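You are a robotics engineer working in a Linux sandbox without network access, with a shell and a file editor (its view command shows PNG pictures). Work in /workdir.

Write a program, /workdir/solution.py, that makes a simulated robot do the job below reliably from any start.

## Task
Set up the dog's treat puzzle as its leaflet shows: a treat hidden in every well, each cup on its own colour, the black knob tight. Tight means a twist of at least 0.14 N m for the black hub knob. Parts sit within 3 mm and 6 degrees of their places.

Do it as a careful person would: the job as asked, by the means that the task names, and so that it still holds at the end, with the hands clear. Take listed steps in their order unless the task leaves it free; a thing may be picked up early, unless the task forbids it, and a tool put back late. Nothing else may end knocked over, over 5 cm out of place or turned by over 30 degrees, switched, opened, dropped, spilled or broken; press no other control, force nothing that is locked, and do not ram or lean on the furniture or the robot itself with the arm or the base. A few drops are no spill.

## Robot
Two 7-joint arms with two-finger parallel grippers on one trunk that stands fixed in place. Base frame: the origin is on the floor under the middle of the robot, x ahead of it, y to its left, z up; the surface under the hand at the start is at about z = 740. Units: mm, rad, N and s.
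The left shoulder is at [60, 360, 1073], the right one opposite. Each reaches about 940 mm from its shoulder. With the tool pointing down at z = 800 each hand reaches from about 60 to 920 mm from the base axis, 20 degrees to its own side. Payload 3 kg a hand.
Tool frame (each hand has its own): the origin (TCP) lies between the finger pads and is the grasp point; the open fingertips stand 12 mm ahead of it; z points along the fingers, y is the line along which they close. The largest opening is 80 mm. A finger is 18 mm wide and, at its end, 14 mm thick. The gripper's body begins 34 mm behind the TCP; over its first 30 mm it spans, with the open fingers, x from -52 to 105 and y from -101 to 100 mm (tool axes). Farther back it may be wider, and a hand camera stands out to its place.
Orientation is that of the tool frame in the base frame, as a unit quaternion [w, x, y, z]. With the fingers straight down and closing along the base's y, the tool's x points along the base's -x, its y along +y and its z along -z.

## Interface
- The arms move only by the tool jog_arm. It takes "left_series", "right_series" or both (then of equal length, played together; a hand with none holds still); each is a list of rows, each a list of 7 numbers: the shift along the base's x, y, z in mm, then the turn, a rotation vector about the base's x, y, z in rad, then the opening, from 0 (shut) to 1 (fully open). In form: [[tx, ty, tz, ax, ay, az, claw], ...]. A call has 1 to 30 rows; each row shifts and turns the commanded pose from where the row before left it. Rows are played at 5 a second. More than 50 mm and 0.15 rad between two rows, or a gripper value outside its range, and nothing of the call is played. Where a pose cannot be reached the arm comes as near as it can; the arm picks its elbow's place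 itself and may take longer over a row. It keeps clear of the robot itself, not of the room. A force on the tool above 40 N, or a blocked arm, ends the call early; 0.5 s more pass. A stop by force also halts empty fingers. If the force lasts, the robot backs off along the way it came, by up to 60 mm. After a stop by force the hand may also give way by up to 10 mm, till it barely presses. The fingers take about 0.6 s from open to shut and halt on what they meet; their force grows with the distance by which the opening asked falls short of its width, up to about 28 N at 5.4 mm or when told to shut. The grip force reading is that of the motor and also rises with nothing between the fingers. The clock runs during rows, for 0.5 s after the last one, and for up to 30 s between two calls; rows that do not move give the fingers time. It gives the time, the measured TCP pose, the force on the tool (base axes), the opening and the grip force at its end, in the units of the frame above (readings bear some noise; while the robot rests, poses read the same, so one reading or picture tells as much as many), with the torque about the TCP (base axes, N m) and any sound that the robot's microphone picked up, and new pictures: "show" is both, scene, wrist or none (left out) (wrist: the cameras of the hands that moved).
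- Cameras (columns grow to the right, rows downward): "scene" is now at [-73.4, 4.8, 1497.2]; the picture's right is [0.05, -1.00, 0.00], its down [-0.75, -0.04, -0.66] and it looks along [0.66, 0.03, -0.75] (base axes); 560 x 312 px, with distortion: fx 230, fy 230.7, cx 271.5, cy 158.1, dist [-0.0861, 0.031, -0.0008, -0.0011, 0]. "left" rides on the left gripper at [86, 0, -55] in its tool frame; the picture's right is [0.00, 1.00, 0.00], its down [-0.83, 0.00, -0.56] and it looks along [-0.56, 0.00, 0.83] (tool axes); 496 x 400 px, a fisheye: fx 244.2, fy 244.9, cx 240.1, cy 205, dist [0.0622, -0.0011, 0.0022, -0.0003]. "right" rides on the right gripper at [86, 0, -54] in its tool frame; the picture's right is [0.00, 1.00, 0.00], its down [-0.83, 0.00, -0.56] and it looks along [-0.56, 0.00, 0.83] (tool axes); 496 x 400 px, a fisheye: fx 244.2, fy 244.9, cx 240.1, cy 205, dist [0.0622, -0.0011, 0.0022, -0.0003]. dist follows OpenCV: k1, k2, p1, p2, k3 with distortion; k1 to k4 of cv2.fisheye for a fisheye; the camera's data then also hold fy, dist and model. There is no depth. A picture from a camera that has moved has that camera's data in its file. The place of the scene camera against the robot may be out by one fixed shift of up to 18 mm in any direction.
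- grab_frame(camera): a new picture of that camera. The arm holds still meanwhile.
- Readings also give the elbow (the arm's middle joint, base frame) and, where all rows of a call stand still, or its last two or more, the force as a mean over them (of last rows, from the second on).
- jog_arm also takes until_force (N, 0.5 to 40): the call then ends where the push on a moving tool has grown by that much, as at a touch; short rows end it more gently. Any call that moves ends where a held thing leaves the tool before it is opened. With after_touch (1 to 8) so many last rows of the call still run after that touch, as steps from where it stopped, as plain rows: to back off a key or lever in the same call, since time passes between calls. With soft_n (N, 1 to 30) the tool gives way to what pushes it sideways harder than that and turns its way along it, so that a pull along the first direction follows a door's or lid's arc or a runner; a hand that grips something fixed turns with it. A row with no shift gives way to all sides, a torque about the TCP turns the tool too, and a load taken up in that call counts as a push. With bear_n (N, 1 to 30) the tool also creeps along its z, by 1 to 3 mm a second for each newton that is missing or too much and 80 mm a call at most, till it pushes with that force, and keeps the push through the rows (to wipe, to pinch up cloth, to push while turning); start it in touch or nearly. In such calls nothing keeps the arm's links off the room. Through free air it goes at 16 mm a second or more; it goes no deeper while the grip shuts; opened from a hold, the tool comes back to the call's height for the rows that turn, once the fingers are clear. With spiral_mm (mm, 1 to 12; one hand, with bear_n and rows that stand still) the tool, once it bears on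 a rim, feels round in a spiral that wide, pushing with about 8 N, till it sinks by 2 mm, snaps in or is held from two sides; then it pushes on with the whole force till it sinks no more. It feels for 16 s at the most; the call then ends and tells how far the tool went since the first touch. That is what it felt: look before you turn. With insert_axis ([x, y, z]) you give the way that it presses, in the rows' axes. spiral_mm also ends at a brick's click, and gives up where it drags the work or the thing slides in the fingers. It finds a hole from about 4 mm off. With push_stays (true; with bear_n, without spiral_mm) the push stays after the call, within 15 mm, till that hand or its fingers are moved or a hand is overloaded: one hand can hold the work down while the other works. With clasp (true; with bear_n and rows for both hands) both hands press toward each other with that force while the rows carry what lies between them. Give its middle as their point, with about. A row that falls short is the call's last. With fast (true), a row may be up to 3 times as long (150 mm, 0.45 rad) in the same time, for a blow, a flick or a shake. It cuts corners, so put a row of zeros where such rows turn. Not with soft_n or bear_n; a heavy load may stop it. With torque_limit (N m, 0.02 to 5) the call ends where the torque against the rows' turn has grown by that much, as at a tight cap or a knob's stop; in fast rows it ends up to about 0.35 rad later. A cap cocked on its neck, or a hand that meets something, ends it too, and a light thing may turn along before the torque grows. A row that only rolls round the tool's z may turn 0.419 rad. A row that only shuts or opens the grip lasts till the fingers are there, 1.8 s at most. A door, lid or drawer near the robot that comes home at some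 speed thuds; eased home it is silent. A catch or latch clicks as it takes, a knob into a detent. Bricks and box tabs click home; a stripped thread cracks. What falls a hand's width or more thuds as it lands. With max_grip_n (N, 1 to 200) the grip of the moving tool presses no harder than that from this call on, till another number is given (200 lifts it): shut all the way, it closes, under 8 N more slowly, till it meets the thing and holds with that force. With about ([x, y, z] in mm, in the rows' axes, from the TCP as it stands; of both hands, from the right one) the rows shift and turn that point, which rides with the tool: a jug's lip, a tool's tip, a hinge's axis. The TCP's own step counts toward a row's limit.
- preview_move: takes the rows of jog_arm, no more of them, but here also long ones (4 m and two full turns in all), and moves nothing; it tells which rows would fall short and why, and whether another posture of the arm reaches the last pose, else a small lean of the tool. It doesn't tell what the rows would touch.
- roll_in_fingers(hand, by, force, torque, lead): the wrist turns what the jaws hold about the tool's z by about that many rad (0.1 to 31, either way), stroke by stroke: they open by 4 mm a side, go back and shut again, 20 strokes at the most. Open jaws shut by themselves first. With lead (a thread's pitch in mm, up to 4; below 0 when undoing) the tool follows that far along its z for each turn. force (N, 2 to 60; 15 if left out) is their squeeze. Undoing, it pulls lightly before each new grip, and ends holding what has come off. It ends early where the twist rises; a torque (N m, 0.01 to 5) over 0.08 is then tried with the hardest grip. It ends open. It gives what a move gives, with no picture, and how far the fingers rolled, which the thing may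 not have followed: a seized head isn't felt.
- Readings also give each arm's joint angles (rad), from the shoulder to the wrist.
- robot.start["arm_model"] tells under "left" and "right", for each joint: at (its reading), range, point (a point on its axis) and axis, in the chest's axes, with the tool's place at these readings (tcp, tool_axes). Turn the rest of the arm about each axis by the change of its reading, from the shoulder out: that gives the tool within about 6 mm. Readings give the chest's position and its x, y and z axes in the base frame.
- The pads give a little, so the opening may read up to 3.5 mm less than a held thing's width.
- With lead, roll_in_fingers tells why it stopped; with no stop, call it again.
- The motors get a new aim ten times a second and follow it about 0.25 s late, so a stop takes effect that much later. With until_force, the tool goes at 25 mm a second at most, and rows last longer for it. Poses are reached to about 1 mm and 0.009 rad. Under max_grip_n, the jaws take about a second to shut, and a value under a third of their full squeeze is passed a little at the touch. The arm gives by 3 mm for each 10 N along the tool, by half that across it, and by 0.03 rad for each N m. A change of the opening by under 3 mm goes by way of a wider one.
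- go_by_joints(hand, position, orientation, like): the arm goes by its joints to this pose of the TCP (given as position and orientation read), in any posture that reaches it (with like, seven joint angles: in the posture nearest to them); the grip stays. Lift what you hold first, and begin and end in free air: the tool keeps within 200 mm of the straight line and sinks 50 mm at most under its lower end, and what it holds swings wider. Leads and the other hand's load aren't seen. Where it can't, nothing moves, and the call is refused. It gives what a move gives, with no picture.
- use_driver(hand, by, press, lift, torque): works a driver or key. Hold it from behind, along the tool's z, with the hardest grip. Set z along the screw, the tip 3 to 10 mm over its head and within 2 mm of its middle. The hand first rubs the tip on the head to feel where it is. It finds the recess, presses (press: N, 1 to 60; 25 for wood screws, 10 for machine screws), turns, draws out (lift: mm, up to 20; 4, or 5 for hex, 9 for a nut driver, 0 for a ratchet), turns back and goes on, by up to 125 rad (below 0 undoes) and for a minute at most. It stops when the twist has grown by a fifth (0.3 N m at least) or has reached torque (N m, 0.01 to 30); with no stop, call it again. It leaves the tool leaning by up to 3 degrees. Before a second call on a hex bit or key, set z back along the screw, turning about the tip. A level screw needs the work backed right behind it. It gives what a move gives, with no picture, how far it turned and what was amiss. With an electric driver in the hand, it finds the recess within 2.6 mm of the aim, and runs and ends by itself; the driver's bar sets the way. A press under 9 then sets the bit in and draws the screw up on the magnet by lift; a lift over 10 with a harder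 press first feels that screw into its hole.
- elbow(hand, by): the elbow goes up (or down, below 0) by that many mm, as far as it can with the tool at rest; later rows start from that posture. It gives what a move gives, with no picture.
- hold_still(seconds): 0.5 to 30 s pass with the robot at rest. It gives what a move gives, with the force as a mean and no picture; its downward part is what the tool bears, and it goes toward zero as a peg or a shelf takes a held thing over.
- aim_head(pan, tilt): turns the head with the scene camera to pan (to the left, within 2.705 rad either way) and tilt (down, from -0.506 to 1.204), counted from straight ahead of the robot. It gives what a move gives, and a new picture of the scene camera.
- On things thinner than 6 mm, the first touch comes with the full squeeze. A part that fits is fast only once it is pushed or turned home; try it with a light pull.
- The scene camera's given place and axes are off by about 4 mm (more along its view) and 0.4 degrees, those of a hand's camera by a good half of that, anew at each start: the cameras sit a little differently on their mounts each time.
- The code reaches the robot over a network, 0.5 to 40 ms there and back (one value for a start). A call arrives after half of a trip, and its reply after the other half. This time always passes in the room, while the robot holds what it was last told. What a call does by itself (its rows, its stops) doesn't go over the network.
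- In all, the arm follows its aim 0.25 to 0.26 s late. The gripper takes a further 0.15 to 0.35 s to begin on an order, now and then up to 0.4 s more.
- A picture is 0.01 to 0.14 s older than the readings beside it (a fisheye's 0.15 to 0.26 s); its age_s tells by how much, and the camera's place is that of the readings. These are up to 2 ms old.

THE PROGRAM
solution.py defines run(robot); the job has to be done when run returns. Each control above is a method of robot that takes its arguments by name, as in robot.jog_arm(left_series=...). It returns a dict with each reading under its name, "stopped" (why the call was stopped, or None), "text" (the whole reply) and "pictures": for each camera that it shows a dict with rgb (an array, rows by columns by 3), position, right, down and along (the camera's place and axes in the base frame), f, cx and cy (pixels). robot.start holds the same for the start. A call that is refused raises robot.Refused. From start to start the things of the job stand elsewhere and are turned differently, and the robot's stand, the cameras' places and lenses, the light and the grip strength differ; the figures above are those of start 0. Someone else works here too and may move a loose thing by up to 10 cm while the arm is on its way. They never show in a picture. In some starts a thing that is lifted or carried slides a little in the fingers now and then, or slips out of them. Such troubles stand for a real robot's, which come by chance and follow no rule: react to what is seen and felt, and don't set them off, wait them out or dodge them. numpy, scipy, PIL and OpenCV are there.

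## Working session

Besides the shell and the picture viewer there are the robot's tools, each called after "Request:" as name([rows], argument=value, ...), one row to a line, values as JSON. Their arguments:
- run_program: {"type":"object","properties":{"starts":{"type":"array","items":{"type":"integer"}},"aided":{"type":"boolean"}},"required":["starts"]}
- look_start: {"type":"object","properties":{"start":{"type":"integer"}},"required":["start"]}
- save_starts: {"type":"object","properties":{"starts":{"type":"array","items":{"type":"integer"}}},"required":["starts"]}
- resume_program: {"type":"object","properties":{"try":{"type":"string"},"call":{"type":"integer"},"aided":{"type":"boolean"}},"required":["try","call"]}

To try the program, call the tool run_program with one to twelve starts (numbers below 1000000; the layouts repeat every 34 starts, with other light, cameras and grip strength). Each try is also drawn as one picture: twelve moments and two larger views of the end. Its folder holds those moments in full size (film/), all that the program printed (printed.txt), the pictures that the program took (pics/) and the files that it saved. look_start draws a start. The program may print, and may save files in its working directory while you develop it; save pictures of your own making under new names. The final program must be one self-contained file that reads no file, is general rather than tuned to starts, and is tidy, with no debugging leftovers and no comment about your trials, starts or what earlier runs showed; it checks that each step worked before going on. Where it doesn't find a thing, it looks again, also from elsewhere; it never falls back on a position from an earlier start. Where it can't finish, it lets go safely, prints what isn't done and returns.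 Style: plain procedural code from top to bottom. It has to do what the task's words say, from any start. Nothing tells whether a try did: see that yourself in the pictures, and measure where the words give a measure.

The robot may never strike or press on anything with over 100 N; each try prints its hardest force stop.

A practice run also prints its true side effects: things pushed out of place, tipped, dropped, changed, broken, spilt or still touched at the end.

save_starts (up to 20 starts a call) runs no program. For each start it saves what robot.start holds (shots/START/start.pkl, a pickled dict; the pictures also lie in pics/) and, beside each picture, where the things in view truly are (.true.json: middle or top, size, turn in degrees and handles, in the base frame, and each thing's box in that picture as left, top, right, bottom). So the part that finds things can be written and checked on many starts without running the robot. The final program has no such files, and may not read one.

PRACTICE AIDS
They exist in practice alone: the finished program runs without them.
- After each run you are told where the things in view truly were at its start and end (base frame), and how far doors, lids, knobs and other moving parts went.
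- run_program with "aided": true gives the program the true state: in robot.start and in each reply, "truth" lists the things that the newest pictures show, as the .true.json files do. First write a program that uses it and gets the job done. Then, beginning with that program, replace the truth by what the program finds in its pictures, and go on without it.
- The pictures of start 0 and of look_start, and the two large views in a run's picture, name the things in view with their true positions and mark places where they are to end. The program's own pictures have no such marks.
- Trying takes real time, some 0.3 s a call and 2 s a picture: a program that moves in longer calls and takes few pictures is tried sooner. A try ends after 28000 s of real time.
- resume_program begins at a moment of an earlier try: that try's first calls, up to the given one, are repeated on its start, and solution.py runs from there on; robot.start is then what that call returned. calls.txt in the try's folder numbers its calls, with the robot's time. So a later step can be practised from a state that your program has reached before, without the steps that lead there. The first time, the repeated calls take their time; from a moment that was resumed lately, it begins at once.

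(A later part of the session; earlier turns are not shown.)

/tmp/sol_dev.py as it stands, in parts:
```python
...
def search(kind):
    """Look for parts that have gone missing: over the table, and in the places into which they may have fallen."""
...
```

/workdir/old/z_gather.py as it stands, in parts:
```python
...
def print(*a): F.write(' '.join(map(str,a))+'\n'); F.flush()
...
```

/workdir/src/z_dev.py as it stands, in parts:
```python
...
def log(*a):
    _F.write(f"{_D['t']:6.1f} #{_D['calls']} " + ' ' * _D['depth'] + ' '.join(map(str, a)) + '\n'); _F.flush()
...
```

Request:
run_program(starts=[56,35], aided=true)

```text
start 56: the program ran to its end; ended at 1262 s after 801 calls; force stops 0; side effects: none; picture: runs/017_start56/film.png
truly, at the start (base frame, mm): liver treat middle [448.0, -45.0, 748.0], turned -171.0 degrees; liver treat middle [443.0, -3.0, 751.0], turned 93.0 degrees; liver treat middle [509.0, 208.0, 757.0], turned 7.0 degrees; liver treat middle [360.0, 22.0, 748.0], turned -12.0 degrees; liver treat middle [396.0, -25.0, 748.0], turned -78.0 degrees; liver treat middle [521.0, -231.0, 757.0], turned 57.0 degrees; liver treat middle [360.0, -108.0, 748.0], turned 46.0 degrees; red hiding cup middle [720.0, -253.0, 766.0], turned -90.0 degrees; yellow hiding cup middle [720.0, -328.0, 766.0], turned -90.0 degrees; green hiding cup middle [818.0, -346.0, 757.0], turned 114.0 degrees; orange sliding cover middle [585.0, 167.0, 764.0], turned -90.0 degrees; white locking peg middle [417.0, -86.0, 751.0], turned -102.0 degrees; orange sliding cover middle [585.0, 247.0, 764.0], turned -90.0 degrees; white locking peg middle [468.0, -279.0, 771.0], turned 104.0 degrees; purple spinner wheel middle [710.0, 202.0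, 759.0], turned -90.0 degrees; black hub knob middle [480.0, -347.0, 757.0], turned 127.0 degrees
truly, at the end (base frame, mm): liver treat middle [585.0, -14.0, 767.0], turned -113.0 degrees; liver treat middle [730.0, -49.0, 767.0], turned 47.0 degrees; red hiding cup middle [586.0, -14.0, 793.0], turned -30.0 degrees; yellow hiding cup middle [584.0, -83.0, 793.0], turned -75.0 degrees; green hiding cup middle [730.0, -49.0, 793.0], turned 100.0 degrees; orange sliding cover middle [706.0, 46.0, 791.0], turned 90.0 degrees; white locking peg middle [667.0, -144.0, 782.0], turned 131.0 degrees; orange sliding cover middle [705.0, -144.0, 791.0], turned -90.0 degrees; white locking peg middle [667.0, 46.0, 782.0], turned 74.0 degrees; purple spinner wheel middle [654.0, -49.0, 786.0], turned -91.0 degrees; black hub knob middle [655.0, -49.0, 806.0], turned 156.0 degrees
The puzzle is set up.

start 35: the program ran to its end; ended at 1258 s after 834 calls; force stops 0; side effects: none; picture: runs/017_start35/film.png
truly, at the start (base frame, mm): liver treat middle [447.0, 147.0, 751.0], turned 89.0 degrees; liver treat middle [515.0, 32.0, 757.0], turned -85.0 degrees; liver treat middle [470.0, 282.0, 757.0], turned -35.0 degrees; liver treat middle [417.0, -7.0, 748.0], turned 125.0 degrees; liver treat middle [471.0, 40.0, 757.0], turned -13.0 degrees; liver treat middle [371.0, -64.0, 748.0], turned 57.0 degrees; liver treat middle [483.0, -190.0, 757.0], turned -132.0 degrees; red hiding cup middle [720.0, -203.0, 766.0], turned -90.0 degrees; yellow hiding cup middle [720.0, -278.0, 766.0], turned -90.0 degrees; green hiding cup middle [390.0, -207.0, 757.0], turned -55.0 degrees; orange sliding cover middle [402.0, 80.0, 755.0], turned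 -135.0 degrees; white locking peg middle [783.0, -266.0, 771.0], turned 117.0 degrees; orange sliding cover middle [585.0, 297.0, 764.0], turned -90.0 degrees; white locking peg middle [782.0, -323.0, 760.0], turned -129.0 degrees; purple spinner wheel middle [710.0, 252.0, 759.0], turned -90.0 degrees; black hub knob middle [462.0, -128.0, 757.0], turned -167.0 degrees
truly, at the end (base frame, mm): liver treat middle [585.0, 36.0, 767.0], turned -65.0 degrees; red hiding cup middle [584.0, 36.0, 793.0], turned -30.0 degrees; yellow hiding cup middle [583.0, -33.0, 793.0], turned -75.0 degrees; green hiding cup middle [729.0, 2.0, 793.0], turned 20.0 degrees; orange sliding cover middle [704.0, -93.0, 791.0], turned -90.0 degrees; white locking peg middle [665.0, 96.0, 782.0], turned 103.0 degrees; orange sliding cover middle [704.0, 96.0, 791.0], turned -90.0 degrees; white locking peg middle [666.0, -93.0, 782.0], turned -86.0 degrees; purple spinner wheel middle [654.0, 2.0, 786.0], turned -91.0 degrees; black hub knob middle [654.0, 2.0, 806.0], turned -144.0 degrees
The puzzle is set up.
```

```bash
cd /workdir; cat > dg.py <<'E'
import sys,glob,re
pat=re.compile(r'leant|blocked|FAILED|NOT SET|MOVED|GONE|put_away|look_for_lost \w|REFUSED|sound|held thing|NONE|survey$|locate_base|tighten|turn_wheel|Traceback|pick -> False|follow_base -> False|spiral|out of reach|touched|force limit')
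for d in sorted(glob.glob(f'runs/{sys.argv[1]}*')):
    try: L=open(d+'/log.txt').read().split('\n')
    except FileNotFoundError: continue
    last=[l for l in L if ' real ' in l]
    print('==',d[5:],open(d+'/printed.txt').read().strip()[-200:].replace('\n',' / '),'|',re.sub(r'(\.\d)\d+',r'\1',last[-1].strip()) if last else '', 'previews',sum('PREVIEW' in l for l in L),'swings',sum('swing_elbow' in l for l in L),'relays',sum('put_down' in l for l in L))
    n=0
    for l in L:
        if pat.search(l) and 'PREVIEW' not in l:
            n+=1
            if n<=int(sys.argv[2] if len(sys.argv)>2 else 14):
                l=re.sub(r' F \[.*?\] T \[.*?\]','',l); l=re.sub(r' +',' ',l).split(' ',2)[-1] if l.startswith(' ') else re.sub(r' +',' ',l).split(' ',1)[-1]
                print('   ',l[:150])
    if n>14: print('    ...',n)
E
python3 dg.py 017; grep -h swing_elbow runs/017_start56/log.txt | head -8; grep -h -A12 "bring knob" runs/017_start35/log.txt | cut -c1-190 | sed -E "s/ F \[[^]]*\] T \[[^]]*\]//; s/\{'hand.*\}//"; grep -h PREVIEW runs/017_start*/log.txt | cut -c1-200 | head -8; grep -A14 -m2 " review" runs/017_start56/log.txt | cut -c1-140
```

```text
== 017_start35 The puzzle is set up. | 1258.4 #834 real 1492.7 cpu 213.9 room 19.0 previews 0 swings 9 relays 2
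== 017_start56 The puzzle is set up. | 1261.6 #801 real 1528.2 cpu 241.3 room 9.5 previews 0 swings 16 relays 1
  24.0 #20  swing_elbow -> left 2 [0.71, 0.77, -0.17, 1.41, 0.14, 0.97, -2.27] got [0.698, 0.773, -0.147, 1.41, 0.119, 0.97, -2.257]
  30.6 #25  swing_elbow -> left 1 [0.67, 0.53, -0.07, 1.9, 0.1, 0.41, -3.13] got [0.656, 0.527, -0.059, 1.906, 0.077, 0.414, -3.112]
  46.5 #37  swing_elbow -> left 2 [0.35, 0.42, -0.04, 1.74, 0.03, 0.98, 0.3] got [0.353, 0.419, -0.033, 1.745, 0.019, 0.974, 0.305]
  54.8 #45  swing_elbow -> left 2 [0.06, -0.55, 0.63, 2.79, 0.41, 0.85, 0.33] got [0.044, -0.553, 0.641, 2.791, 0.424, 0.857, 0.318]
  81.8 #66  swing_elbow -> right 3 [0.64, 0.62, -0.2, 1.69, 0.16, 0.85, -2.29] got [0.641, 0.621, -0.202, 1.686, 0.166, 0.848, -2.297]
  97.0 #78  swing_elbow -> right 2 [-0.31, 0.59, 0.25, 1.74, -0.19, 0.83, -1.9] got [-0.311, 0.59, 0.257, 1.738, -0.188, 0.84, -1.899]
 227.1 #174    swing_elbow -> right 2 [0.48, 0.91, -0.16, 1.17, 0.14, 1.07, -1.97] got [0.475, 0.913, -0.143, 1.166, 0.127, 1.066, -1.958]
 601.3 #442    swing_elbow -> left 1 [0.15, -0.59, 0.01, 2.18, 0.0, 1.55, 0.16] got [0.138, -0.593, 0.021, 2.178, 0.007, 1.553, 0.15]
 850.8 #645 bring knob [ 0.  0. 37.] barred 0
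 857.9 #651  inspect -> left knob([-192.9 -129.9  -18.5] l0 y0.0) s2.03 err[-0.2  0.2  0.4] t0 y-166.0
 857.9 #651  make_plan -> left ([-192.9 -129.9  -11.5] l0 y-90.0) o48 None
 863.3 #654   still_there -> [ 0.2  0.  -0.1] err[-0.1  0.2  0.3] t0 y-166.0 [98 92 80] fill0.80
 871.3 #660  pick -> True w28.3 [knob ([-0.6  0.   7. ] l0 y-90.0)]
 874.5 #663  check_hold -> ([-0.7 -0.2  7.1] l0 y-90.0) pitch-0.1 err[-0.2 -0.2 -0.5] t0 y-149.0 [52] [44] [52] [4]
 874.5 #663  follow_base -> True [655.    2.4 775.9] y-0.04 [69]
 878.3 #665    > jog_arm {'until_force': 4} [ 0.3  1.1 44. ] w 27.9 | STOP TOUCH 
 878.3 #665   lower -> -0.1 ([ 0.3  0.3 37. ] l0 y15.0) xy[-0.1  0.1]
 878.3 #665 screw_home left [0 0 30] 7.0
 894.7 #666  > roll_in_fingers  [ 0.8  1.1 43.7] w 43.9 | None fingers rolled: 3.002 
 961.2 #669  > roll_in_fingers  [-0.5 -0.2 40. ] w 44.9 | None fingers rolled: 17.8
1024.0 #672  > roll_in_fingers  [-1.3  0.7 36.5] w 44.2 | None fingers rolled: 15
 525.3 #391 review
 530.1 #397  follow_base -> True [654.6 -48.5 776. ] y-0.13 [84 79]
 530.1 #397  offset_of -> treat ([ 0.1 -0.6  0.3] l0 y-0.0) [49 89] fill0.98 goal-true err[-0.2 -0.7  0. ] t0 y-7.0
 530.1 #397  offset_of -> treat ([-1.  -0.7 -0.6] l1 y0.0) [62 87] fill0.98 goal-true err[ 0.4  0.3 -0. ] t0 y56.0
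 530.1 #397  offset_of -> treat ([ 1.7 -1.3 -0.7] l1 y-0.0) [53 66] fill0.59 goal-true err[-0.4  0.5  0. ] t0 y-78.0
 530.1 #397  offset_of -> treat ([-0.8 -0.8 -1.2] l1 y-0.0) [61 69] fill0.98 goal-true err[-0.5  0.5 -0. ] t0 y114.0
 530.1 #397  offset_of -> treat ([ 0.2  0.3 -0.7] l1 y0.0) [58 83] fill0.78 goal-true err[-0.4 -0.7  0. ] t0 y47.0
 530.1 #397  offset_of -> treat ([-0.1 -2.  -0.6] l0 y0.0) [55 49] fill0.52 goal-true err[-0.1  1.6 -0. ] t0 y-27.0
 530.1 #397  offset_of -> treat ([-0.9  0.1 -0.8] l0 y0.0) [75 87] fill0.68 goal-true err[ 0.  -0.4 -0. ] t0 y-113.0
 530.1 #397 bring cover [-50.  95.  15.] barred 0
 536.5 #403  inspect -> right cover([-69.5 215.1 -12. ] l0 y0.0) s2.04 err[-0.2 -0.5  0. ] t0 y-90.0
 536.5 #403  make_plan -> right ([-69.5 215.1  -1. ] l0 y-180.0) o36 None
 543.4 #406   still_there -> [-0.2  0.2 -0.6] err[-0.3 -0.3 -0.6] t0 y-90.0 [89 85 75] fill0.82
 551.5 #412  pick -> True w17.3 [cover ([-0.4  0.  10.8] l0 y180.0)]
 557.9 #415  check_hold -> ([ 0.2 -0.  11.1] l0 y-180.0) pitch-0.1 err[-0.5  0.1 -0.7] t1 y90.0 [94] [93] [94] [94]
--
 674.6 #490 review
 681.1 #496  follow_base -> True [654.5 -48.6 776. ] y-0.08 [78 82]
 681.1 #496  offset_of -> treat ([ 0.1 -1.4 -0.7] l1 y-0.0) [66 79] fill0.89 goal-true err[-0.5  0.4  0. ] t0 y-78.0
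 681.1 #496  offset_of -> treat ([-1.  -0.7 -1. ] l1 y0.0) [60 69] fill0.95 goal-true err[-0.5  0.4 -0. ] t0 y114.0
 681.1 #496  offset_of -> treat ([ 0.9  0.1 -1.2] l1 y0.0) [47 86] fill0.56 goal-true err[-0.5 -0.7  0. ] t0 y47.0
 681.1 #496  offset_of -> treat ([-0.5 -1.6 -1.8] l0 y-0.0) [67 43] fill0.69 goal-true err[-0.1  1.5 -0. ] t0 y-27.0
 681.1 #496  offset_of -> treat ([-0.5  0.3 -0.7] l0 y0.0) [78 65] fill0.58 goal-true err[-0.  -0.5 -0. ] t0 y-113.0
 681.1 #496  offset_of -> cover ([ 0.6 -1.1  0.3] l1 y-1.2) [0 0] fill0.97 goal-true err[-1.4  0.3  0. ] t0 y90.0
 681.1 #496  offset_of -> cover ([ 0.2 -1.1  0.3] l1 y0.3) [0 0] fill0.96 goal-true err[-0.6  0.3  0. ] t0 y-90.0
 681.1 #496 bring peg [12 95  6] barred 0
 692.7 #502  inspect -> right peg([-187.  -230.5   -5. ] l0 y0.0) s1.99 err[-0.6 -0.1 -0. ] t0 y104.0
 692.7 #502  make_plan -> right ([-187.  -230.5   12.5] l0 y60.0) o41 None
 698.2 #505   still_there -> [ 0.2 -0.1  0.7] err[-0.5 -0.2  0.7] t0 y104.0 [89 84 88] fill0.94
 706.4 #511  pick -> True w22.2 [peg ([-0.4 -0.  17.4] l0 y60.0)]
 711.7 #524  check_hold -> ([-0.1 -0.2 17.6] l0 y60.0) pitch-0.3 err[0.5 0.8 0.4] t2 y74.0 [52] [54] [54] [53]
```

Request:
run_program(starts=[48,66,53,55,62,41,59,44,49,57,67,45], aided=true)

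```text
start 48: the program ran to its end; ended at 1517 s after 854 calls; force stops 0; side effects: none; picture: runs/018_start48/film.png
truly, at the start (base frame, mm): liver treat middle [561.0, 250.0, 757.0], turned 85.0 degrees; liver treat middle [856.0, 312.0, 751.0], turned 90.0 degrees; liver treat middle [554.0, 44.0, 757.0], turned 65.0 degrees; liver treat middle [428.0, 166.0, 748.0], turned -39.0 degrees; liver treat middle [547.0, -215.0, 757.0], turned -62.0 degrees; liver treat middle [467.0, 84.0, 748.0], turned -156.0 degrees; liver treat middle [562.0, -38.0, 757.0], turned 176.0 degrees; red hiding cup middle [424.0, -67.0, 757.0], turned -42.0 degrees; yellow hiding cup middle [770.0, -228.0, 766.0], turned -90.0 degrees; green hiding cup middle [850.0, -320.0, 763.0], turned 68.0 degrees; orange sliding cover middle [488.0, 221.0, 760.0], turned -24.0 degrees; white locking peg middle [523.0, -256.0, 771.0], turned -94.0 degrees; orange sliding cover middle [503.0, 322.0, 762.0], turned 150.0 degrees; white locking peg middle [871.0, -210.0, 751.0], turned 94.0 degrees; purple spinner wheel middle [760.0, 302.0, 759.0], turned -90.0 degrees; black hub knob middle [500.0, -70.0, 754.0], turned -69.0 degrees
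truly, at the end (base frame, mm): liver treat middle [634.0, 85.0, 767.0], turned -46.0 degrees; liver treat middle [636.0, 18.0, 767.0], turned -38.0 degrees; liver treat middle [779.0, 51.0, 767.0], turned -17.0 degrees; red hiding cup middle [634.0, 86.0, 793.0], turned -12.0 degrees; yellow hiding cup middle [635.0, 17.0, 793.0], turned -90.0 degrees; green hiding cup middle [780.0, 51.0, 793.0], turned 97.0 degrees; orange sliding cover middle [754.0, 146.0, 791.0], turned 90.0 degrees; white locking peg middle [716.0, 146.0, 782.0], turned -19.0 degrees; orange sliding cover middle [755.0, -43.0, 791.0], turned -90.0 degrees; white locking peg middle [717.0, -44.0, 782.0], turned 150.0 degrees; purple spinner wheel middle [705.0, 51.0, 786.0], turned -90.0 degrees; black hub knob middle [704.0, 52.0, 806.0], turned -127.0 degrees
The puzzle is set up.

start 66: the program ran to its end; ended at 1285 s after 820 calls; force stops 0; side effects: none; picture: runs/018_start66/film.png
truly, at the start (base frame, mm): liver treat middle [497.0, 249.0, 751.0], turned 91.0 degrees; liver treat middle [545.0, -92.0, 757.0], turned -176.0 degrees; liver treat middle [500.0, 67.0, 752.0], turned 135.0 degrees; liver treat middle [479.0, 145.0, 748.0], turned 155.0 degrees; liver treat middle [446.0, -109.0, 748.0], turned 112.0 degrees; liver treat middle [494.0, -175.0, 748.0], turned -162.0 degrees; liver treat middle [500.0, -37.0, 752.0], turned 35.0 degrees; red hiding cup middle [427.0, -46.0, 757.0], turned 30.0 degrees; yellow hiding cup middle [770.0, -278.0, 766.0], turned -90.0 degrees; green hiding cup middle [770.0, -353.0, 766.0], turned -90.0 degrees; orange sliding cover middle [635.0, 217.0, 764.0], turned -90.0 degrees; white locking peg middle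 [927.0, -365.0, 762.0], turned 153.0 degrees; orange sliding cover middle [635.0, 297.0, 764.0], turned -90.0 degrees; white locking peg middle [543.0, -131.0, 771.0], turned 171.0 degrees; purple spinner wheel middle [760.0, 252.0, 759.0], turned -90.0 degrees; black hub knob middle [555.0, -232.0, 757.0], turned 83.0 degrees
truly, at the end (base frame, mm): liver treat middle [635.0, 36.0, 767.0], turned -85.0 degrees; liver treat middle [780.0, 2.0, 767.0], turned 50.0 degrees; liver treat middle [634.0, -31.0, 767.0], turned 66.0 degrees; red hiding cup middle [635.0, 36.0, 793.0], turned 60.0 degrees; yellow hiding cup middle [634.0, -31.0, 793.0], turned -75.0 degrees; green hiding cup middle [780.0, 3.0, 793.0], turned -105.0 degrees; orange sliding cover middle [755.0, 97.0, 791.0], turned -90.0 degrees; white locking peg middle [717.0, -92.0, 782.0], turned 153.0 degrees; orange sliding cover middle [755.0, -93.0, 791.0], turned -90.0 degrees; white locking peg middle [716.0, 97.0, 782.0], turned -129.0 degrees; purple spinner wheel middle [704.0, 2.0, 786.0], turned -90.0 degrees; black hub knob middle [705.0, 2.0, 806.0], turned 103.0 degrees
The puzzle is set up.

start 53: the program ran to its end; ended at 1461 s after 876 calls; force stops 0; side effects: none; picture: runs/018_start53/film.png
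truly, at the start (base frame, mm): liver treat middle [482.0, 91.0, 748.0], turned 71.0 degrees; liver treat middle [539.0, 119.0, 751.0], turned 83.0 degrees; liver treat middle [464.0, 155.0, 748.0], turned -35.0 degrees; liver treat middle [585.0, 261.0, 757.0], turned 6.0 degrees; liver treat middle [612.0, 44.0, 757.0], turned 152.0 degrees; liver treat middle [575.0, -106.0, 757.0], turned 92.0 degrees; liver treat middle [540.0, -52.0, 751.0], turned 95.0 degrees; red hiding cup middle [579.0, -167.0, 766.0], turned 69.0 degrees; yellow hiding cup middle [905.0, -308.0, 762.0], turned -67.0 degrees; green hiding cup middle [820.0, -303.0, 766.0], turned -90.0 degrees; orange sliding cover middle [529.0, 27.0, 755.0], turned 59.0 degrees; white locking peg middle [725.0, -163.0, 771.0], turned -90.0 degrees; orange sliding cover middle [596.0, 169.0, 764.0], turned 171.0 degrees; white locking peg middle [438.0, -28.0, 762.0], turned 117.0 degrees; purple spinner wheel middle [810.0, 302.0, 759.0], turned -90.0 degrees; black hub knob middle [588.0, -273.0, 757.0], turned 171.0 degrees
truly, at the end (base frame, mm): liver treat middle [685.0, 86.0, 767.0], turned -84.0 degrees; liver treat middle [684.0, 18.0, 767.0], turned -100.0 degrees; red hiding cup middle [684.0, 85.0, 793.0], turned 129.0 degrees; yellow hiding cup middle [683.0, 17.0, 793.0], turned -6.0 degrees; green hiding cup middle [829.0, 51.0, 793.0], turned -125.0 degrees; orange sliding cover middle [804.0, -43.0, 791.0], turned 90.0 degrees; white locking peg middle [766.0, 147.0, 782.0], turned -40.0 degrees; orange sliding cover middle [804.0, 146.0, 791.0], turned -90.0 degrees; white locking peg middle [766.0, -43.0, 782.0], turned 57.0 degrees; purple spinner wheel middle [753.0, 52.0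, 786.0], turned -91.0 degrees; black hub knob middle [754.0, 52.0, 806.0], turned -155.0 degrees
The puzzle is set up.

start 55: the program ran to its end; ended at 1263 s after 793 calls; force stops 0; side effects: none; picture: runs/018_start55/film.png
truly, at the start (base frame, mm): liver treat middle [580.0, 404.0, 757.0], turned -161.0 degrees; liver treat middle [546.0, -17.0, 752.0], turned -59.0 degrees; liver treat middle [599.0, 35.0, 757.0], turned 81.0 degrees; liver treat middle [601.0, 340.0, 757.0], turned 38.0 degrees; liver treat middle [474.0, 301.0, 748.0], turned 6.0 degrees; liver treat middle [490.0, 67.0, 748.0], turned 30.0 degrees; liver treat middle [432.0, 25.0, 748.0], turned -105.0 degrees; red hiding cup middle [578.0, -156.0, 766.0], turned 123.0 degrees; yellow hiding cup middle [820.0, -178.0, 766.0], turned -90.0 degrees; green hiding cup middle [884.0, -243.0, 766.0], turned -176.0 degrees; orange sliding cover middle [491.0, 213.0, 755.0], turned 154.0 degrees; white locking peg middle [488.0, 133.0, 762.0], turned -88.0 degrees; orange sliding cover middle [685.0, 397.0, 764.0], turned -90.0 degrees; white locking peg middle [613.0, -229.0, 771.0], turned 7.0 degrees; purple spinner wheel middle [810.0, 352.0, 759.0], turned -90.0 degrees; black hub knob middle [589.0, 176.0, 757.0], turned 46.0 degrees
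truly, at the end (base frame, mm): red hiding cup middle [685.0, 136.0, 793.0], turned 153.0 degrees; yellow hiding cup middle [686.0, 68.0, 793.0], turned -91.0 degrees; green hiding cup middle [830.0, 102.0, 793.0], turned -87.0 degrees; orange sliding cover middle [805.0, 7.0, 791.0], turned -90.0 degrees; white locking peg middle [767.0, 196.0, 782.0], turned -13.0 degrees; orange sliding cover middle [805.0, 196.0, 791.0], turned -90.0 degrees; white locking peg middle [766.0, 6.0, 782.0], turned -38.0 degrees; purple spinner wheel middle [755.0, 102.0, 786.0], turned -90.0 degrees; black hub knob middle [755.0, 102.0, 806.0], turned 52.0 degrees
The puzzle is set up.

start 62: the program ran to its end; ended at 1254 s after 793 calls; force stops 0; side effects: none; picture: runs/018_start62/film.png
truly, at the start (base frame, mm): liver treat middle [604.0, 190.0, 757.0], turned -178.0 degrees; liver treat middle [607.0, 388.0, 757.0], turned -118.0 degrees; liver treat middle [466.0, 103.0, 748.0], turned -83.0 degrees; liver treat middle [529.0, 207.0, 748.0], turned 47.0 degrees; liver treat middle [584.0, 116.0, 757.0], turned -65.0 degrees; liver treat middle [512.0, 142.0, 748.0], turned 110.0 degrees; liver treat middle [547.0, -122.0, 748.0], turned 132.0 degrees; red hiding cup middle [820.0, -103.0, 766.0], turned -90.0 degrees; yellow hiding cup middle [906.0, -196.0, 762.0], turned 99.0 degrees; green hiding cup middle [820.0, -253.0, 766.0], turned -90.0 degrees; orange sliding cover middle [535.0, 354.0, 759.0], turned 90.0 degrees; white locking peg middle [725.0, -113.0, 771.0], turned -90.0 degrees; orange sliding cover middle [473.0, 274.0, 755.0], turned 29.0 degrees; white locking peg middle [600.0, -158.0, 771.0], turned -21.0 degrees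; purple spinner wheel middle [810.0, 352.0, 759.0], turned -90.0 degrees; black hub knob middle [550.0, -52.0, 754.0], turned 102.0 degrees
truly, at the end (base frame, mm): red hiding cup middle [683.0, 135.0, 793.0], turned -75.0 degrees; yellow hiding cup middle [684.0, 67.0, 793.0], turned 146.0 degrees; green hiding cup middle [828.0, 102.0, 793.0], turned -15.0 degrees; orange sliding cover middle [803.0, 196.0, 791.0], turned 90.0 degrees; white locking peg middle [765.0, 196.0, 782.0], turned -29.0 degrees; orange sliding cover middle [803.0, 7.0, 791.0], turned 90.0 degrees; white locking peg middle [765.0, 7.0, 782.0], turned 39.0 degrees; purple spinner wheel middle [753.0, 102.0, 786.0], turned -90.0 degrees; black hub knob middle [753.0, 102.0, 806.0], turned 57.0 degrees
The puzzle is set up.

start 41: the program ran to its end; ended at 1190 s after 796 calls; force stops 0; side effects: none; picture: runs/018_start41/film.png
truly, at the start (base frame, mm): liver treat middle [482.0, 161.0, 757.0], turned -109.0 degrees; liver treat middle [510.0, -245.0, 757.0], turned -114.0 degrees; liver treat middle [449.0, -148.0, 752.0], turned 151.0 degrees; liver treat middle [301.0, 47.0, 748.0], turned 10.0 degrees; liver treat middle [389.0, -23.0, 748.0], turned -106.0 degrees; liver treat middle [375.0, -219.0, 748.0], turned 20.0 degrees; liver treat middle [392.0, -175.0, 748.0], turned -83.0 degrees; red hiding cup middle [720.0, -253.0, 766.0], turned -90.0 degrees; yellow hiding cup middle [852.0, -384.0, 757.0], turned 126.0 degrees; green hiding cup middle [720.0, -403.0, 766.0], turned -90.0 degrees; orange sliding cover middle [805.0, 238.0, 761.0], turned 149.0 degrees; white locking peg middle [519.0, -344.0, 771.0], turned -28.0 degrees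; orange sliding cover middle [361.0, 95.0, 755.0], turned 79.0 degrees; white locking peg middle [504.0, -124.0, 771.0], turned 15.0 degrees; purple spinner wheel middle [710.0, 202.0, 759.0], turned -90.0 degrees; black hub knob middle [469.0, -355.0, 757.0], turned -25.0 degrees
truly, at the end (base frame, mm): liver treat middle [585.0, -9.0, 767.0], turned -21.0 degrees; liver treat middle [585.0, -75.0, 767.0], turned 20.0 degrees; liver treat middle [729.0, -40.0, 767.0], turned -82.0 degrees; red hiding cup middle [583.0, -8.0, 793.0], turned -30.0 degrees; yellow hiding cup middle [584.0, -76.0, 793.0], turned 172.0 degrees; green hiding cup middle [729.0, -40.0, 793.0], turned -105.0 degrees; orange sliding cover middle [704.0, -136.0, 791.0], turned 90.0 degrees; white locking peg middle [666.0, -136.0, 782.0], turned -42.0 degrees; orange sliding cover middle [703.0, 55.0, 791.0], turned -90.0 degrees; white locking peg middle [665.0, 55.0, 782.0], turned -29.0 degrees; purple spinner wheel middle [653.0, -41.0, 786.0], turned -90.0 degrees; black hub knob middle [653.0, -41.0, 806.0], turned 8.0 degrees
The puzzle is set up.

start 59: the program ran to its end; ended at 1148 s after 780 calls; force stops 1, the hardest at 40 N; side effects: none; picture: runs/018_start59/film.png
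truly, at the start (base frame, mm): liver treat middle [478.0, 49.0, 748.0], turned -35.0 degrees; liver treat middle [407.0, -40.0, 748.0], turned -109.0 degrees; liver treat middle [420.0, 141.0, 748.0], turned -130.0 degrees; liver treat middle [495.0, -213.0, 748.0], turned 170.0 degrees; liver treat middle [552.0, -71.0, 757.0], turned 113.0 degrees; liver treat middle [543.0, -133.0, 757.0], turned -115.0 degrees; liver treat middle [431.0, 46.0, 748.0], turned 26.0 degrees; red hiding cup middle [896.0, -315.0, 757.0], turned -8.0 degrees; yellow hiding cup middle [770.0, -328.0, 766.0], turned -90.0 degrees; green hiding cup middle [558.0, -341.0, 766.0], turned 141.0 degrees; orange sliding cover middle [467.0, -113.0, 755.0], turned -84.0 degrees; white locking peg middle [675.0, -263.0, 771.0], turned -90.0 degrees; orange sliding cover middle [502.0, 214.0, 762.0], turned 104.0 degrees; white locking peg middle [675.0, -333.0, 771.0], turned -90.0 degrees; purple spinner wheel middle [760.0, 202.0, 759.0], turned -90.0 degrees; black hub knob middle [554.0, -235.0, 757.0], turned 31.0 degrees
truly, at the end (base frame, mm): liver treat middle [636.0, -82.0, 767.0], turned -125.0 degrees; liver treat middle [635.0, -15.0, 767.0], turned -160.0 degrees; liver treat middle [780.0, -49.0, 767.0], turned 12.0 degrees; red hiding cup middle [635.0, -14.0, 793.0], turned 81.0 degrees; yellow hiding cup middle [635.0, -82.0, 793.0], turned -75.0 degrees; green hiding cup middle [780.0, -49.0, 793.0], turned 126.0 degrees; orange sliding cover middle [754.0, -142.0, 791.0], turned -90.0 degrees; white locking peg middle [717.0, 47.0, 782.0], turned -120.0 degrees; orange sliding cover middle [755.0, 47.0, 791.0], turned 90.0 degrees; white locking peg middle [716.0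, -144.0, 782.0], turned -105.0 degrees; purple spinner wheel middle [705.0, -47.0, 786.0], turned -90.0 degrees; black hub knob middle [705.0, -48.0, 806.0], turned 45.0 degrees
The puzzle is set up.

start 44: the program ran to its end; ended at 1984 s after 1921 calls; force stops 0; side effects: none; picture: runs/018_start44/film.png
truly, at the start (base frame, mm): liver treat middle [487.0, 149.0, 757.0], turned 78.0 degrees; liver treat middle [445.0, 224.0, 751.0], turned 88.0 degrees; liver treat middle [435.0, 107.0, 748.0], turned -26.0 degrees; liver treat middle [442.0, 56.0, 751.0], turned -87.0 degrees; liver treat middle [518.0, -189.0, 757.0], turned 55.0 degrees; liver treat middle [448.0, -126.0, 748.0], turned -91.0 degrees; liver treat middle [505.0, -80.0, 757.0], turned -90.0 degrees; red hiding cup middle [720.0, -53.0, 766.0], turned -90.0 degrees; yellow hiding cup middle [887.0, -125.0, 757.0], turned -147.0 degrees; green hiding cup middle [886.0, -230.0, 757.0], turned -111.0 degrees; orange sliding cover middle [490.0, 427.0, 764.0], turned -61.0 degrees; white locking peg middle [463.0, -52.0, 771.0], turned -90.0 degrees; orange sliding cover middle [481.0, 313.0, 764.0], turned -85.0 degrees; white locking peg middle [507.0, -40.0, 771.0], turned 4.0 degrees; purple spinner wheel middle [710.0, 402.0, 759.0], turned -90.0 degrees; black hub knob middle [332.0, 30.0, 749.0], turned -177.0 degrees
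truly, at the end (base frame, mm): red hiding cup middle [585.0, 190.0, 793.0], turned -76.0 degrees; yellow hiding cup middle [584.0, 121.0, 793.0], turned -132.0 degrees; green hiding cup middle [730.0, 154.0, 793.0], turned -97.0 degrees; orange sliding cover middle [703.0, 59.0, 791.0], turned -91.0 degrees; white locking peg middle [665.0, 60.0, 782.0], turned 0.0 degrees; orange sliding cover middle [705.0, 249.0, 791.0], turned -91.0 degrees; white locking peg middle [667.0, 250.0, 782.0], turned 123.0 degrees; purple spinner wheel middle [654.0, 156.0, 786.0], turned -91.0 degrees; black hub knob middle [654.0, 155.0, 806.0], turned -145.0 degrees
The puzzle is set up.

start 49: the program ran to its end; ended at 2752 s after 1712 calls; force stops 2, the hardest at 40 N; side effects: none; picture: runs/018_start49/film.png
truly, at the start (base frame, mm): liver treat middle [441.0, 121.0, 748.0], turned -99.0 degrees; liver treat middle [534.0, 333.0, 757.0], turned -137.0 degrees; liver treat middle [558.0, -114.0, 757.0], turned -65.0 degrees; liver treat middle [459.0, -28.0, 748.0], turned -121.0 degrees; liver treat middle [573.0, -217.0, 757.0], turned -82.0 degrees; liver treat middle [496.0, -176.0, 748.0], turned 24.0 degrees; liver treat middle [471.0, 54.0, 748.0], turned -124.0 degrees; red hiding cup middle [770.0, -103.0, 766.0], turned -90.0 degrees; yellow hiding cup middle [921.0, -208.0, 757.0], turned 95.0 degrees; green hiding cup middle [854.0, -164.0, 763.0], turned 167.0 degrees; orange sliding cover middle [395.0, 265.0, 755.0], turned -158.0 degrees; white locking peg middle [675.0, -113.0, 771.0], turned -90.0 degrees; orange sliding cover middle [635.0, 397.0, 764.0], turned -90.0 degrees; white locking peg middle [520.0, -222.0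, 771.0], turned 45.0 degrees; purple spinner wheel middle [502.0, 213.0, 758.0], turned -156.0 degrees; black hub knob middle [500.0, -111.0, 754.0], turned 50.0 degrees
truly, at the end (base frame, mm): liver treat middle [779.0, 104.0, 767.0], turned -85.0 degrees; liver treat middle [634.0, 139.0, 767.0], turned 7.0 degrees; liver treat middle [635.0, 70.0, 767.0], turned 129.0 degrees; red hiding cup middle [770.0, -103.0, 766.0], turned -90.0 degrees; yellow hiding cup middle [921.0, -208.0, 757.0], turned 95.0 degrees; green hiding cup middle [854.0, -164.0, 762.0], turned 166.0 degrees; orange sliding cover middle [754.0, 9.0, 791.0], turned -90.0 degrees; white locking peg middle [715.0, 204.0, 782.0], turned -10.0 degrees; orange sliding cover middle [754.0, 198.0, 791.0], turned -90.0 degrees; white locking peg middle [715.0, 9.0, 782.0], turned 99.0 degrees; purple spinner wheel middle [703.0, 104.0, 786.0], turned -90.0 degrees; black hub knob middle [704.0, 104.0, 806.0], turned -22.0 degrees
Not done: 1 x peg not in place, 1 x green cup not in place, 1 x yellow cup not in place, 1 x red cup not in place.

start 57: the program ran to its end; ended at 1207 s after 806 calls; force stops 0; side effects: none; picture: runs/018_start57/film.png
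truly, at the start (base frame, mm): liver treat middle [464.0, 238.0, 757.0], turned -8.0 degrees; liver treat middle [372.0, -54.0, 748.0], turned -59.0 degrees; liver treat middle [515.0, -241.0, 757.0], turned -64.0 degrees; liver treat middle [444.0, 70.0, 748.0], turned -14.0 degrees; liver treat middle [486.0, -25.0, 757.0], turned -43.0 degrees; liver treat middle [422.0, -172.0, 748.0], turned 57.0 degrees; liver treat middle [448.0, -79.0, 748.0], turned 96.0 degrees; red hiding cup middle [720.0, -253.0, 766.0], turned -90.0 degrees; yellow hiding cup middle [892.0, -350.0, 757.0], turned -173.0 degrees; green hiding cup middle [374.0, -309.0, 757.0], turned 154.0 degrees; orange sliding cover middle [585.0, 167.0, 764.0], turned -90.0 degrees; white locking peg middle [493.0, -108.0, 771.0], turned -27.0 degrees; orange sliding cover middle [431.0, 148.0, 755.0], turned -94.0 degrees; white locking peg middle [625.0, -333.0, 771.0], turned -90.0 degrees; purple spinner wheel middle [710.0, 202.0, 759.0], turned -90.0 degrees; black hub knob middle [545.0, -308.0, 757.0], turned -90.0 degrees
truly, at the end (base frame, mm): liver treat middle [584.0, -15.0, 767.0], turned -39.0 degrees; liver treat middle [729.0, -48.0, 767.0], turned -119.0 degrees; red hiding cup middle [586.0, -14.0, 793.0], turned -30.0 degrees; yellow hiding cup middle [585.0, -82.0, 793.0], turned -158.0 degrees; green hiding cup middle [730.0, -49.0, 793.0], turned 123.0 degrees; orange sliding cover middle [705.0, 46.0, 791.0], turned -90.0 degrees; white locking peg middle [666.0, 46.0, 782.0], turned -72.0 degrees; orange sliding cover middle [705.0, -143.0, 791.0], turned 90.0 degrees; white locking peg middle [666.0, -144.0, 782.0], turned -105.0 degrees; purple spinner wheel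 middle [655.0, -48.0, 786.0], turned -89.0 degrees; black hub knob middle [655.0, -48.0, 806.0], turned 133.0 degrees
The puzzle is set up.

start 67: the program ran to its end; ended at 1088 s after 595 calls; force stops 0; side effects: none; picture: runs/018_start67/film.png
truly, at the start (base frame, mm): liver treat middle [459.0, 6.0, 748.0], turned -66.0 degrees; liver treat middle [554.0, -98.0, 757.0], turned 60.0 degrees; liver treat middle [558.0, 167.0, 757.0], turned -68.0 degrees; liver treat middle [415.0, -60.0, 748.0], turned 114.0 degrees; liver treat middle [544.0, -394.0, 757.0], turned -145.0 degrees; liver treat middle [410.0, -205.0, 748.0], turned 29.0 degrees; liver treat middle [528.0, -251.0, 757.0], turned -61.0 degrees; red hiding cup middle [770.0, -253.0, 766.0], turned -90.0 degrees; yellow hiding cup middle [770.0, -328.0, 766.0], turned -90.0 degrees; green hiding cup middle [770.0, -403.0, 766.0], turned -90.0 degrees; orange sliding cover middle [486.0, 128.0, 760.0], turned -47.0 degrees; white locking peg middle [953.0, -307.0, 762.0], turned 78.0 degrees; orange sliding cover middle [494.0, 211.0, 761.0], turned -17.0 degrees; white locking peg middle [838.0, -414.0, 771.0], turned -65.0 degrees; purple spinner wheel middle [760.0, 202.0, 759.0], turned -90.0 degrees; black hub knob middle [461.0, -117.0, 749.0], turned 101.0 degrees
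truly, at the end (base frame, mm): liver treat middle [704.0, -18.0, 767.0], turned -81.0 degrees; liver treat middle [754.0, -143.0, 767.0], turned 45.0 degrees; liver treat middle [754.0, 48.0, 767.0], turned -84.0 degrees; liver treat middle [634.0, -13.0, 767.0], turned -115.0 degrees; liver treat middle [635.0, -82.0, 767.0], turned 29.0 degrees; liver treat middle [705.0, -78.0, 767.0], turned -46.0 degrees; red hiding cup middle [770.0, -253.0, 766.0], turned -90.0 degrees; yellow hiding cup middle [770.0, -328.0, 766.0], turned -90.0 degrees; green hiding cup middle [770.0, -403.0, 766.0], turned -90.0 degrees; orange sliding cover middle [756.0, 47.0, 791.0], turned -90.0 degrees; white locking peg middle [953.0, -307.0, 762.0], turned 78.0 degrees; orange sliding cover middle [756.0, -143.0, 791.0], turned -90.0 degrees; white locking peg middle [717.0, 47.0, 782.0], turned -80.0 degrees; purple spinner wheel middle [760.0, 202.0, 759.0], turned -90.0 degrees; black hub knob middle [461.0, -117.0, 749.0], turned 101.0 degrees
Stopped: a peg couldn't be brought to its place.
Not done: 1 x peg not in place, 1 x wheel not in place, 1 x knob not in place, 1 x green cup not in place, 1 x yellow cup not in place, 1 x red cup not in place, the knob not tight.

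start 45: the program ran to its end; ended at 2172 s after 1410 calls; force stops 5, the hardest at 48 N; side effects: none; picture: runs/018_start45/film.png
truly, at the start (base frame, mm): liver treat middle [497.0, 157.0, 751.0], turned -91.0 degrees; liver treat middle [523.0, 113.0, 757.0], turned 141.0 degrees; liver treat middle [479.0, -153.0, 748.0], turned 176.0 degrees; liver treat middle [453.0, 149.0, 748.0], turned -65.0 degrees; liver treat middle [428.0, 31.0, 748.0], turned 132.0 degrees; liver treat middle [520.0, 55.0, 757.0], turned -158.0 degrees; liver treat middle [550.0, -121.0, 757.0], turned -94.0 degrees; red hiding cup middle [497.0, -236.0, 763.0], turned -156.0 degrees; yellow hiding cup middle [854.0, -352.0, 763.0], turned -162.0 degrees; green hiding cup middle [850.0, -248.0, 763.0], turned 96.0 degrees; orange sliding cover middle [519.0, -30.0, 764.0], turned 35.0 degrees; white locking peg middle [846.0, -417.0, 762.0], turned 52.0 degrees; orange sliding cover middle [635.0, 297.0, 764.0], turned -90.0 degrees; white locking peg middle [568.0, -193.0, 771.0], turned -110.0 degrees; purple spinner wheel middle [760.0, 252.0, 759.0], turned -90.0 degrees; black hub knob middle [435.0, -172.0, 749.0], turned -174.0 degrees
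truly, at the end (base frame, mm): liver treat middle [635.0, 36.0, 767.0], turned 111.0 degrees; liver treat middle [704.0, -28.0, 767.0], turned -94.0 degrees; liver treat middle [634.0, -33.0, 767.0], turned -35.0 degrees; liver treat middle [779.0, 2.0, 767.0], turned 86.0 degrees; liver treat middle [705.0, 30.0, 767.0], turned -173.0 degrees; red hiding cup middle [497.0, -236.0, 763.0], turned -156.0 degrees; yellow hiding cup middle [854.0, -352.0, 763.0], turned -162.0 degrees; green hiding cup middle [850.0, -248.0, 763.0], turned 96.0 degrees; orange sliding cover middle [756.0, 96.0, 791.0], turned 90.0 degrees; white locking peg middle [846.0, -417.0, 762.0], turned 52.0 degrees; orange sliding cover middle [755.0, -93.0, 791.0], turned -90.0 degrees; white locking peg middle [717.0, 97.0, 782.0], turned -50.0 degrees; purple spinner wheel middle [760.0, 252.0, 759.0], turned -90.0 degrees; black hub knob middle [435.0, -172.0, 749.0], turned -174.0 degrees
Stopped: no peg is to be found.
Not done: 1 x peg not in place, 1 x wheel not in place, 1 x knob not in place, 1 x green cup not in place, 1 x yellow cup not in place, 1 x red cup not in place, the knob not tight.
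```

```bash
cd /workdir; python3 dg.py 018 9
```

```text
== 018_start41 The puzzle is set up. | 1190.3 #796 real 1958.5 cpu 187.8 room 8.1 previews 0 swings 13 relays 0
== 018_start44 The puzzle is set up. | 1983.8 #1921 real 3717.3 cpu 542.5 room 33.9 previews 750 swings 18 relays 3
    #215 > jog_arm {} [ -1.3 -31.8 69.1] w 0.0 | STOP stopped in row 24 (left hand): the held thing left the tool; the commanded pose is now the measured 
    #215 look_for_lost left
    #343 check -> NOT SET treat (75, 0, -9)
    #343 survey
    #423 travel -> FAILED left ([-234.8 148. 474. ] l0 y0.0) ([-239.8 -75.2 25.6] l31 y-90.3) [-0.033, 0.613, 0.316, 2.276, -1.993, -0.374, 0.684]
    #1173 inspect -> right GONE treat([-208.1 72.4 -23.5] l71 y-179.6) s1.86 err[1.7 0.4 1.5] t90 y88.0
    #1173 survey
    #1200 travel -> FAILED left ([134.9 243.9 48.6] l40 y-148.4) ([173.9 339.8 97.7] l40 y-58.7) [-0.051, 1.152, -0.394, 0.789, -2.534, -0.569, 1.625]
    #1223 check -> NOT SET treat (-69.6, -34, -9)
    ... 22
== 018_start45 eg is to be found. / Not done: 1 x peg not in place, 1 x wheel not in place, 1 x knob not in place, 1 x green cup not in place, 1 x yellow cup not in place, 1 x red cup not in place, the knob not tight. | 2172.4 #1410 real 3830.0 cpu 976.8 room 27.9 previews 339 swings 50 relays 7
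    #348 travel -> FAILED left ([-284.5 298.3 474.3] l0 y0.0) ([-194.9 146.1 79. ] l20 y-93.7) [0.752, 0.438, -0.459, 2.107, -2.475, -0.347, 1.272]
    #357 travel -> FAILED left ([-284.5 298.3 474.3] l0 y0.0) ([-195. 145.9 78.9] l20 y-93.7) [0.752, 0.438, -0.459, 2.107, -2.475, -0.347, 1.272]
    #378 put_away left ([-69.3 34.8 -9. ] l0 y-0.0) ([-241.9 165.7 -28. ] l0 y-0.0)
    #389 put_away -> None
    #408 put_away left ([-69.3 34.8 -9. ] l0 y-0.0) ([-240.2 159. -28. ] l0 y0.0)
    #418 put_away -> None
    #428 travel -> FAILED left ([-284.5 298.3 474.3] l0 y0.0) ([-240.1 62.2 72. ] l20 y-142.9) [0.969, 0.468, -0.464, 2.079, -2.532, -0.34, 0.681]
    #437 travel -> FAILED left ([-284.5 298.3 474.3] l0 y0.0) ([-240.1 62.2 72. ] l20 y-142.9) [0.969, 0.468, -0.464, 2.079, -2.532, -0.34, 0.681]
    #454 travel -> FAILED left ([-240.4 121.3 19.8] l15 y-90.0) ([-240.2 61.9 81.2] l20 y-143.1) [0.951, 0.45, -0.415, 2.051, -2.693, -0.358, 0.853]
    ... 57
== 018_start48 The puzzle is set up. | 1517.5 #854 real 2623.6 cpu 426.7 room 22.1 previews 0 swings 4 relays 3
    #567 pick -> False w41.2 None
    #573 make_plan -> NONE
== 018_start49 Not done: 1 x peg not in place, 1 x green cup not in place, 1 x yellow cup not in place, 1 x red cup not in place. | 2752.0 #1712 real 4209.8 cpu 758.3 room 13.8 previews 8 swings 20 relays 0
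    #639 check -> NOT SET peg (12, 95, 6)
    #679 inspect -> left GONE peg([-453.5 394.6 -14. ] l0 y0.0) s1.74 err[-463.6 292.1 -20.1] t15 y-10.0
    #679 survey
    #765 check -> NOT SET peg (12, 95, 6)
    #765 survey
    #839 check -> NOT SET peg (12, 95, 6)
    #839 survey
    #926 check -> NOT SET peg (12, 95, 6)
    #926 survey
    ... 34
== 018_start53 The puzzle is set up. | 1460.6 #876 real 2242.7 cpu 275.4 room 62.0 previews 0 swings 7 relays 3
    #742 > jog_arm {} [ 68.2 -99.7 74.6] w 0.0 | STOP stopped in row 12 (right hand): the held thing left the tool; the commanded pose is now the measured
    #742 travel -> FAILED right ([70.4 -2.3 74.4] l30 y29.8) ([ 68.2 -99.7 74.6] l30 y33.9) [0.216, 0.981, 0.216, 1.337, -0.079, 0.339, -0.232]
    #742 look_for_lost right
== 018_start55 The puzzle is set up. | 1263.3 #793 real 1946.6 cpu 195.0 room 50.5 previews 0 swings 3 relays 1
== 018_start57 The puzzle is set up. | 1207.1 #806 real 1950.4 cpu 186.4 room 8.3 previews 0 swings 10 relays 0
    #140 still_there -> MOVED [99 99 0] fill0.00 err[-84.3 -23.5 -0.1] t0 y-68.0
    #140 pick -> False w39.9 None
    #146 inspect -> right GONE treat([-140. -192.7 -19. ] l0 y0.0) s2.05 err[-84.3 -23.5 -0.1] t0 y-68.0
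== 018_start59 The puzzle is set up. | 1147.7 #780 real 1854.2 cpu 188.7 room 7.0 previews 0 swings 8 relays 0
== 018_start62 The puzzle is set up. | 1254.0 #793 real 2015.8 cpu 213.1 room 26.0 previews 0 swings 2 relays 1
    #485 > jog_arm {'bear_n': 5, 'spiral_mm': 2.5, 'insert_axis': [0, 0, -1]} [10.5 93.9 25.3] w 21.7 | STOP the left tool went since the first touch: [-0
    #696 > jog_arm {'bear_n': 5, 'spiral_mm': 2.5, 'insert_axis': [0, 0, -1]} [71.7 0.3 27.7] w 41.0 | STOP the left tool went since the first touch: [0.6
== 018_start66 The puzzle is set up. | 1285.0 #820 real 2057.9 cpu 235.0 room 20.6 previews 0 swings 9 relays 1
== 018_start67 ught to its place. / Not done: 1 x peg not in place, 1 x wheel not in place, 1 x knob not in place, 1 x green cup not in place, 1 x yellow cup not in place, 1 x red cup not in place, the knob not tight. | 1088.4 #595 real 2119.1 cpu 498.9 room 17.9 previews 0 swings 8 relays 0
    #503 make_plan -> NONE
    #510 make_plan -> NONE
    #510 make_plan -> NONE
    #516 make_plan -> NONE
    #516 make_plan -> NONE
    #522 make_plan -> NONE
    #522 make_plan -> NONE
    #528 make_plan -> NONE
    #528 make_plan -> NONE
    ... 30
```

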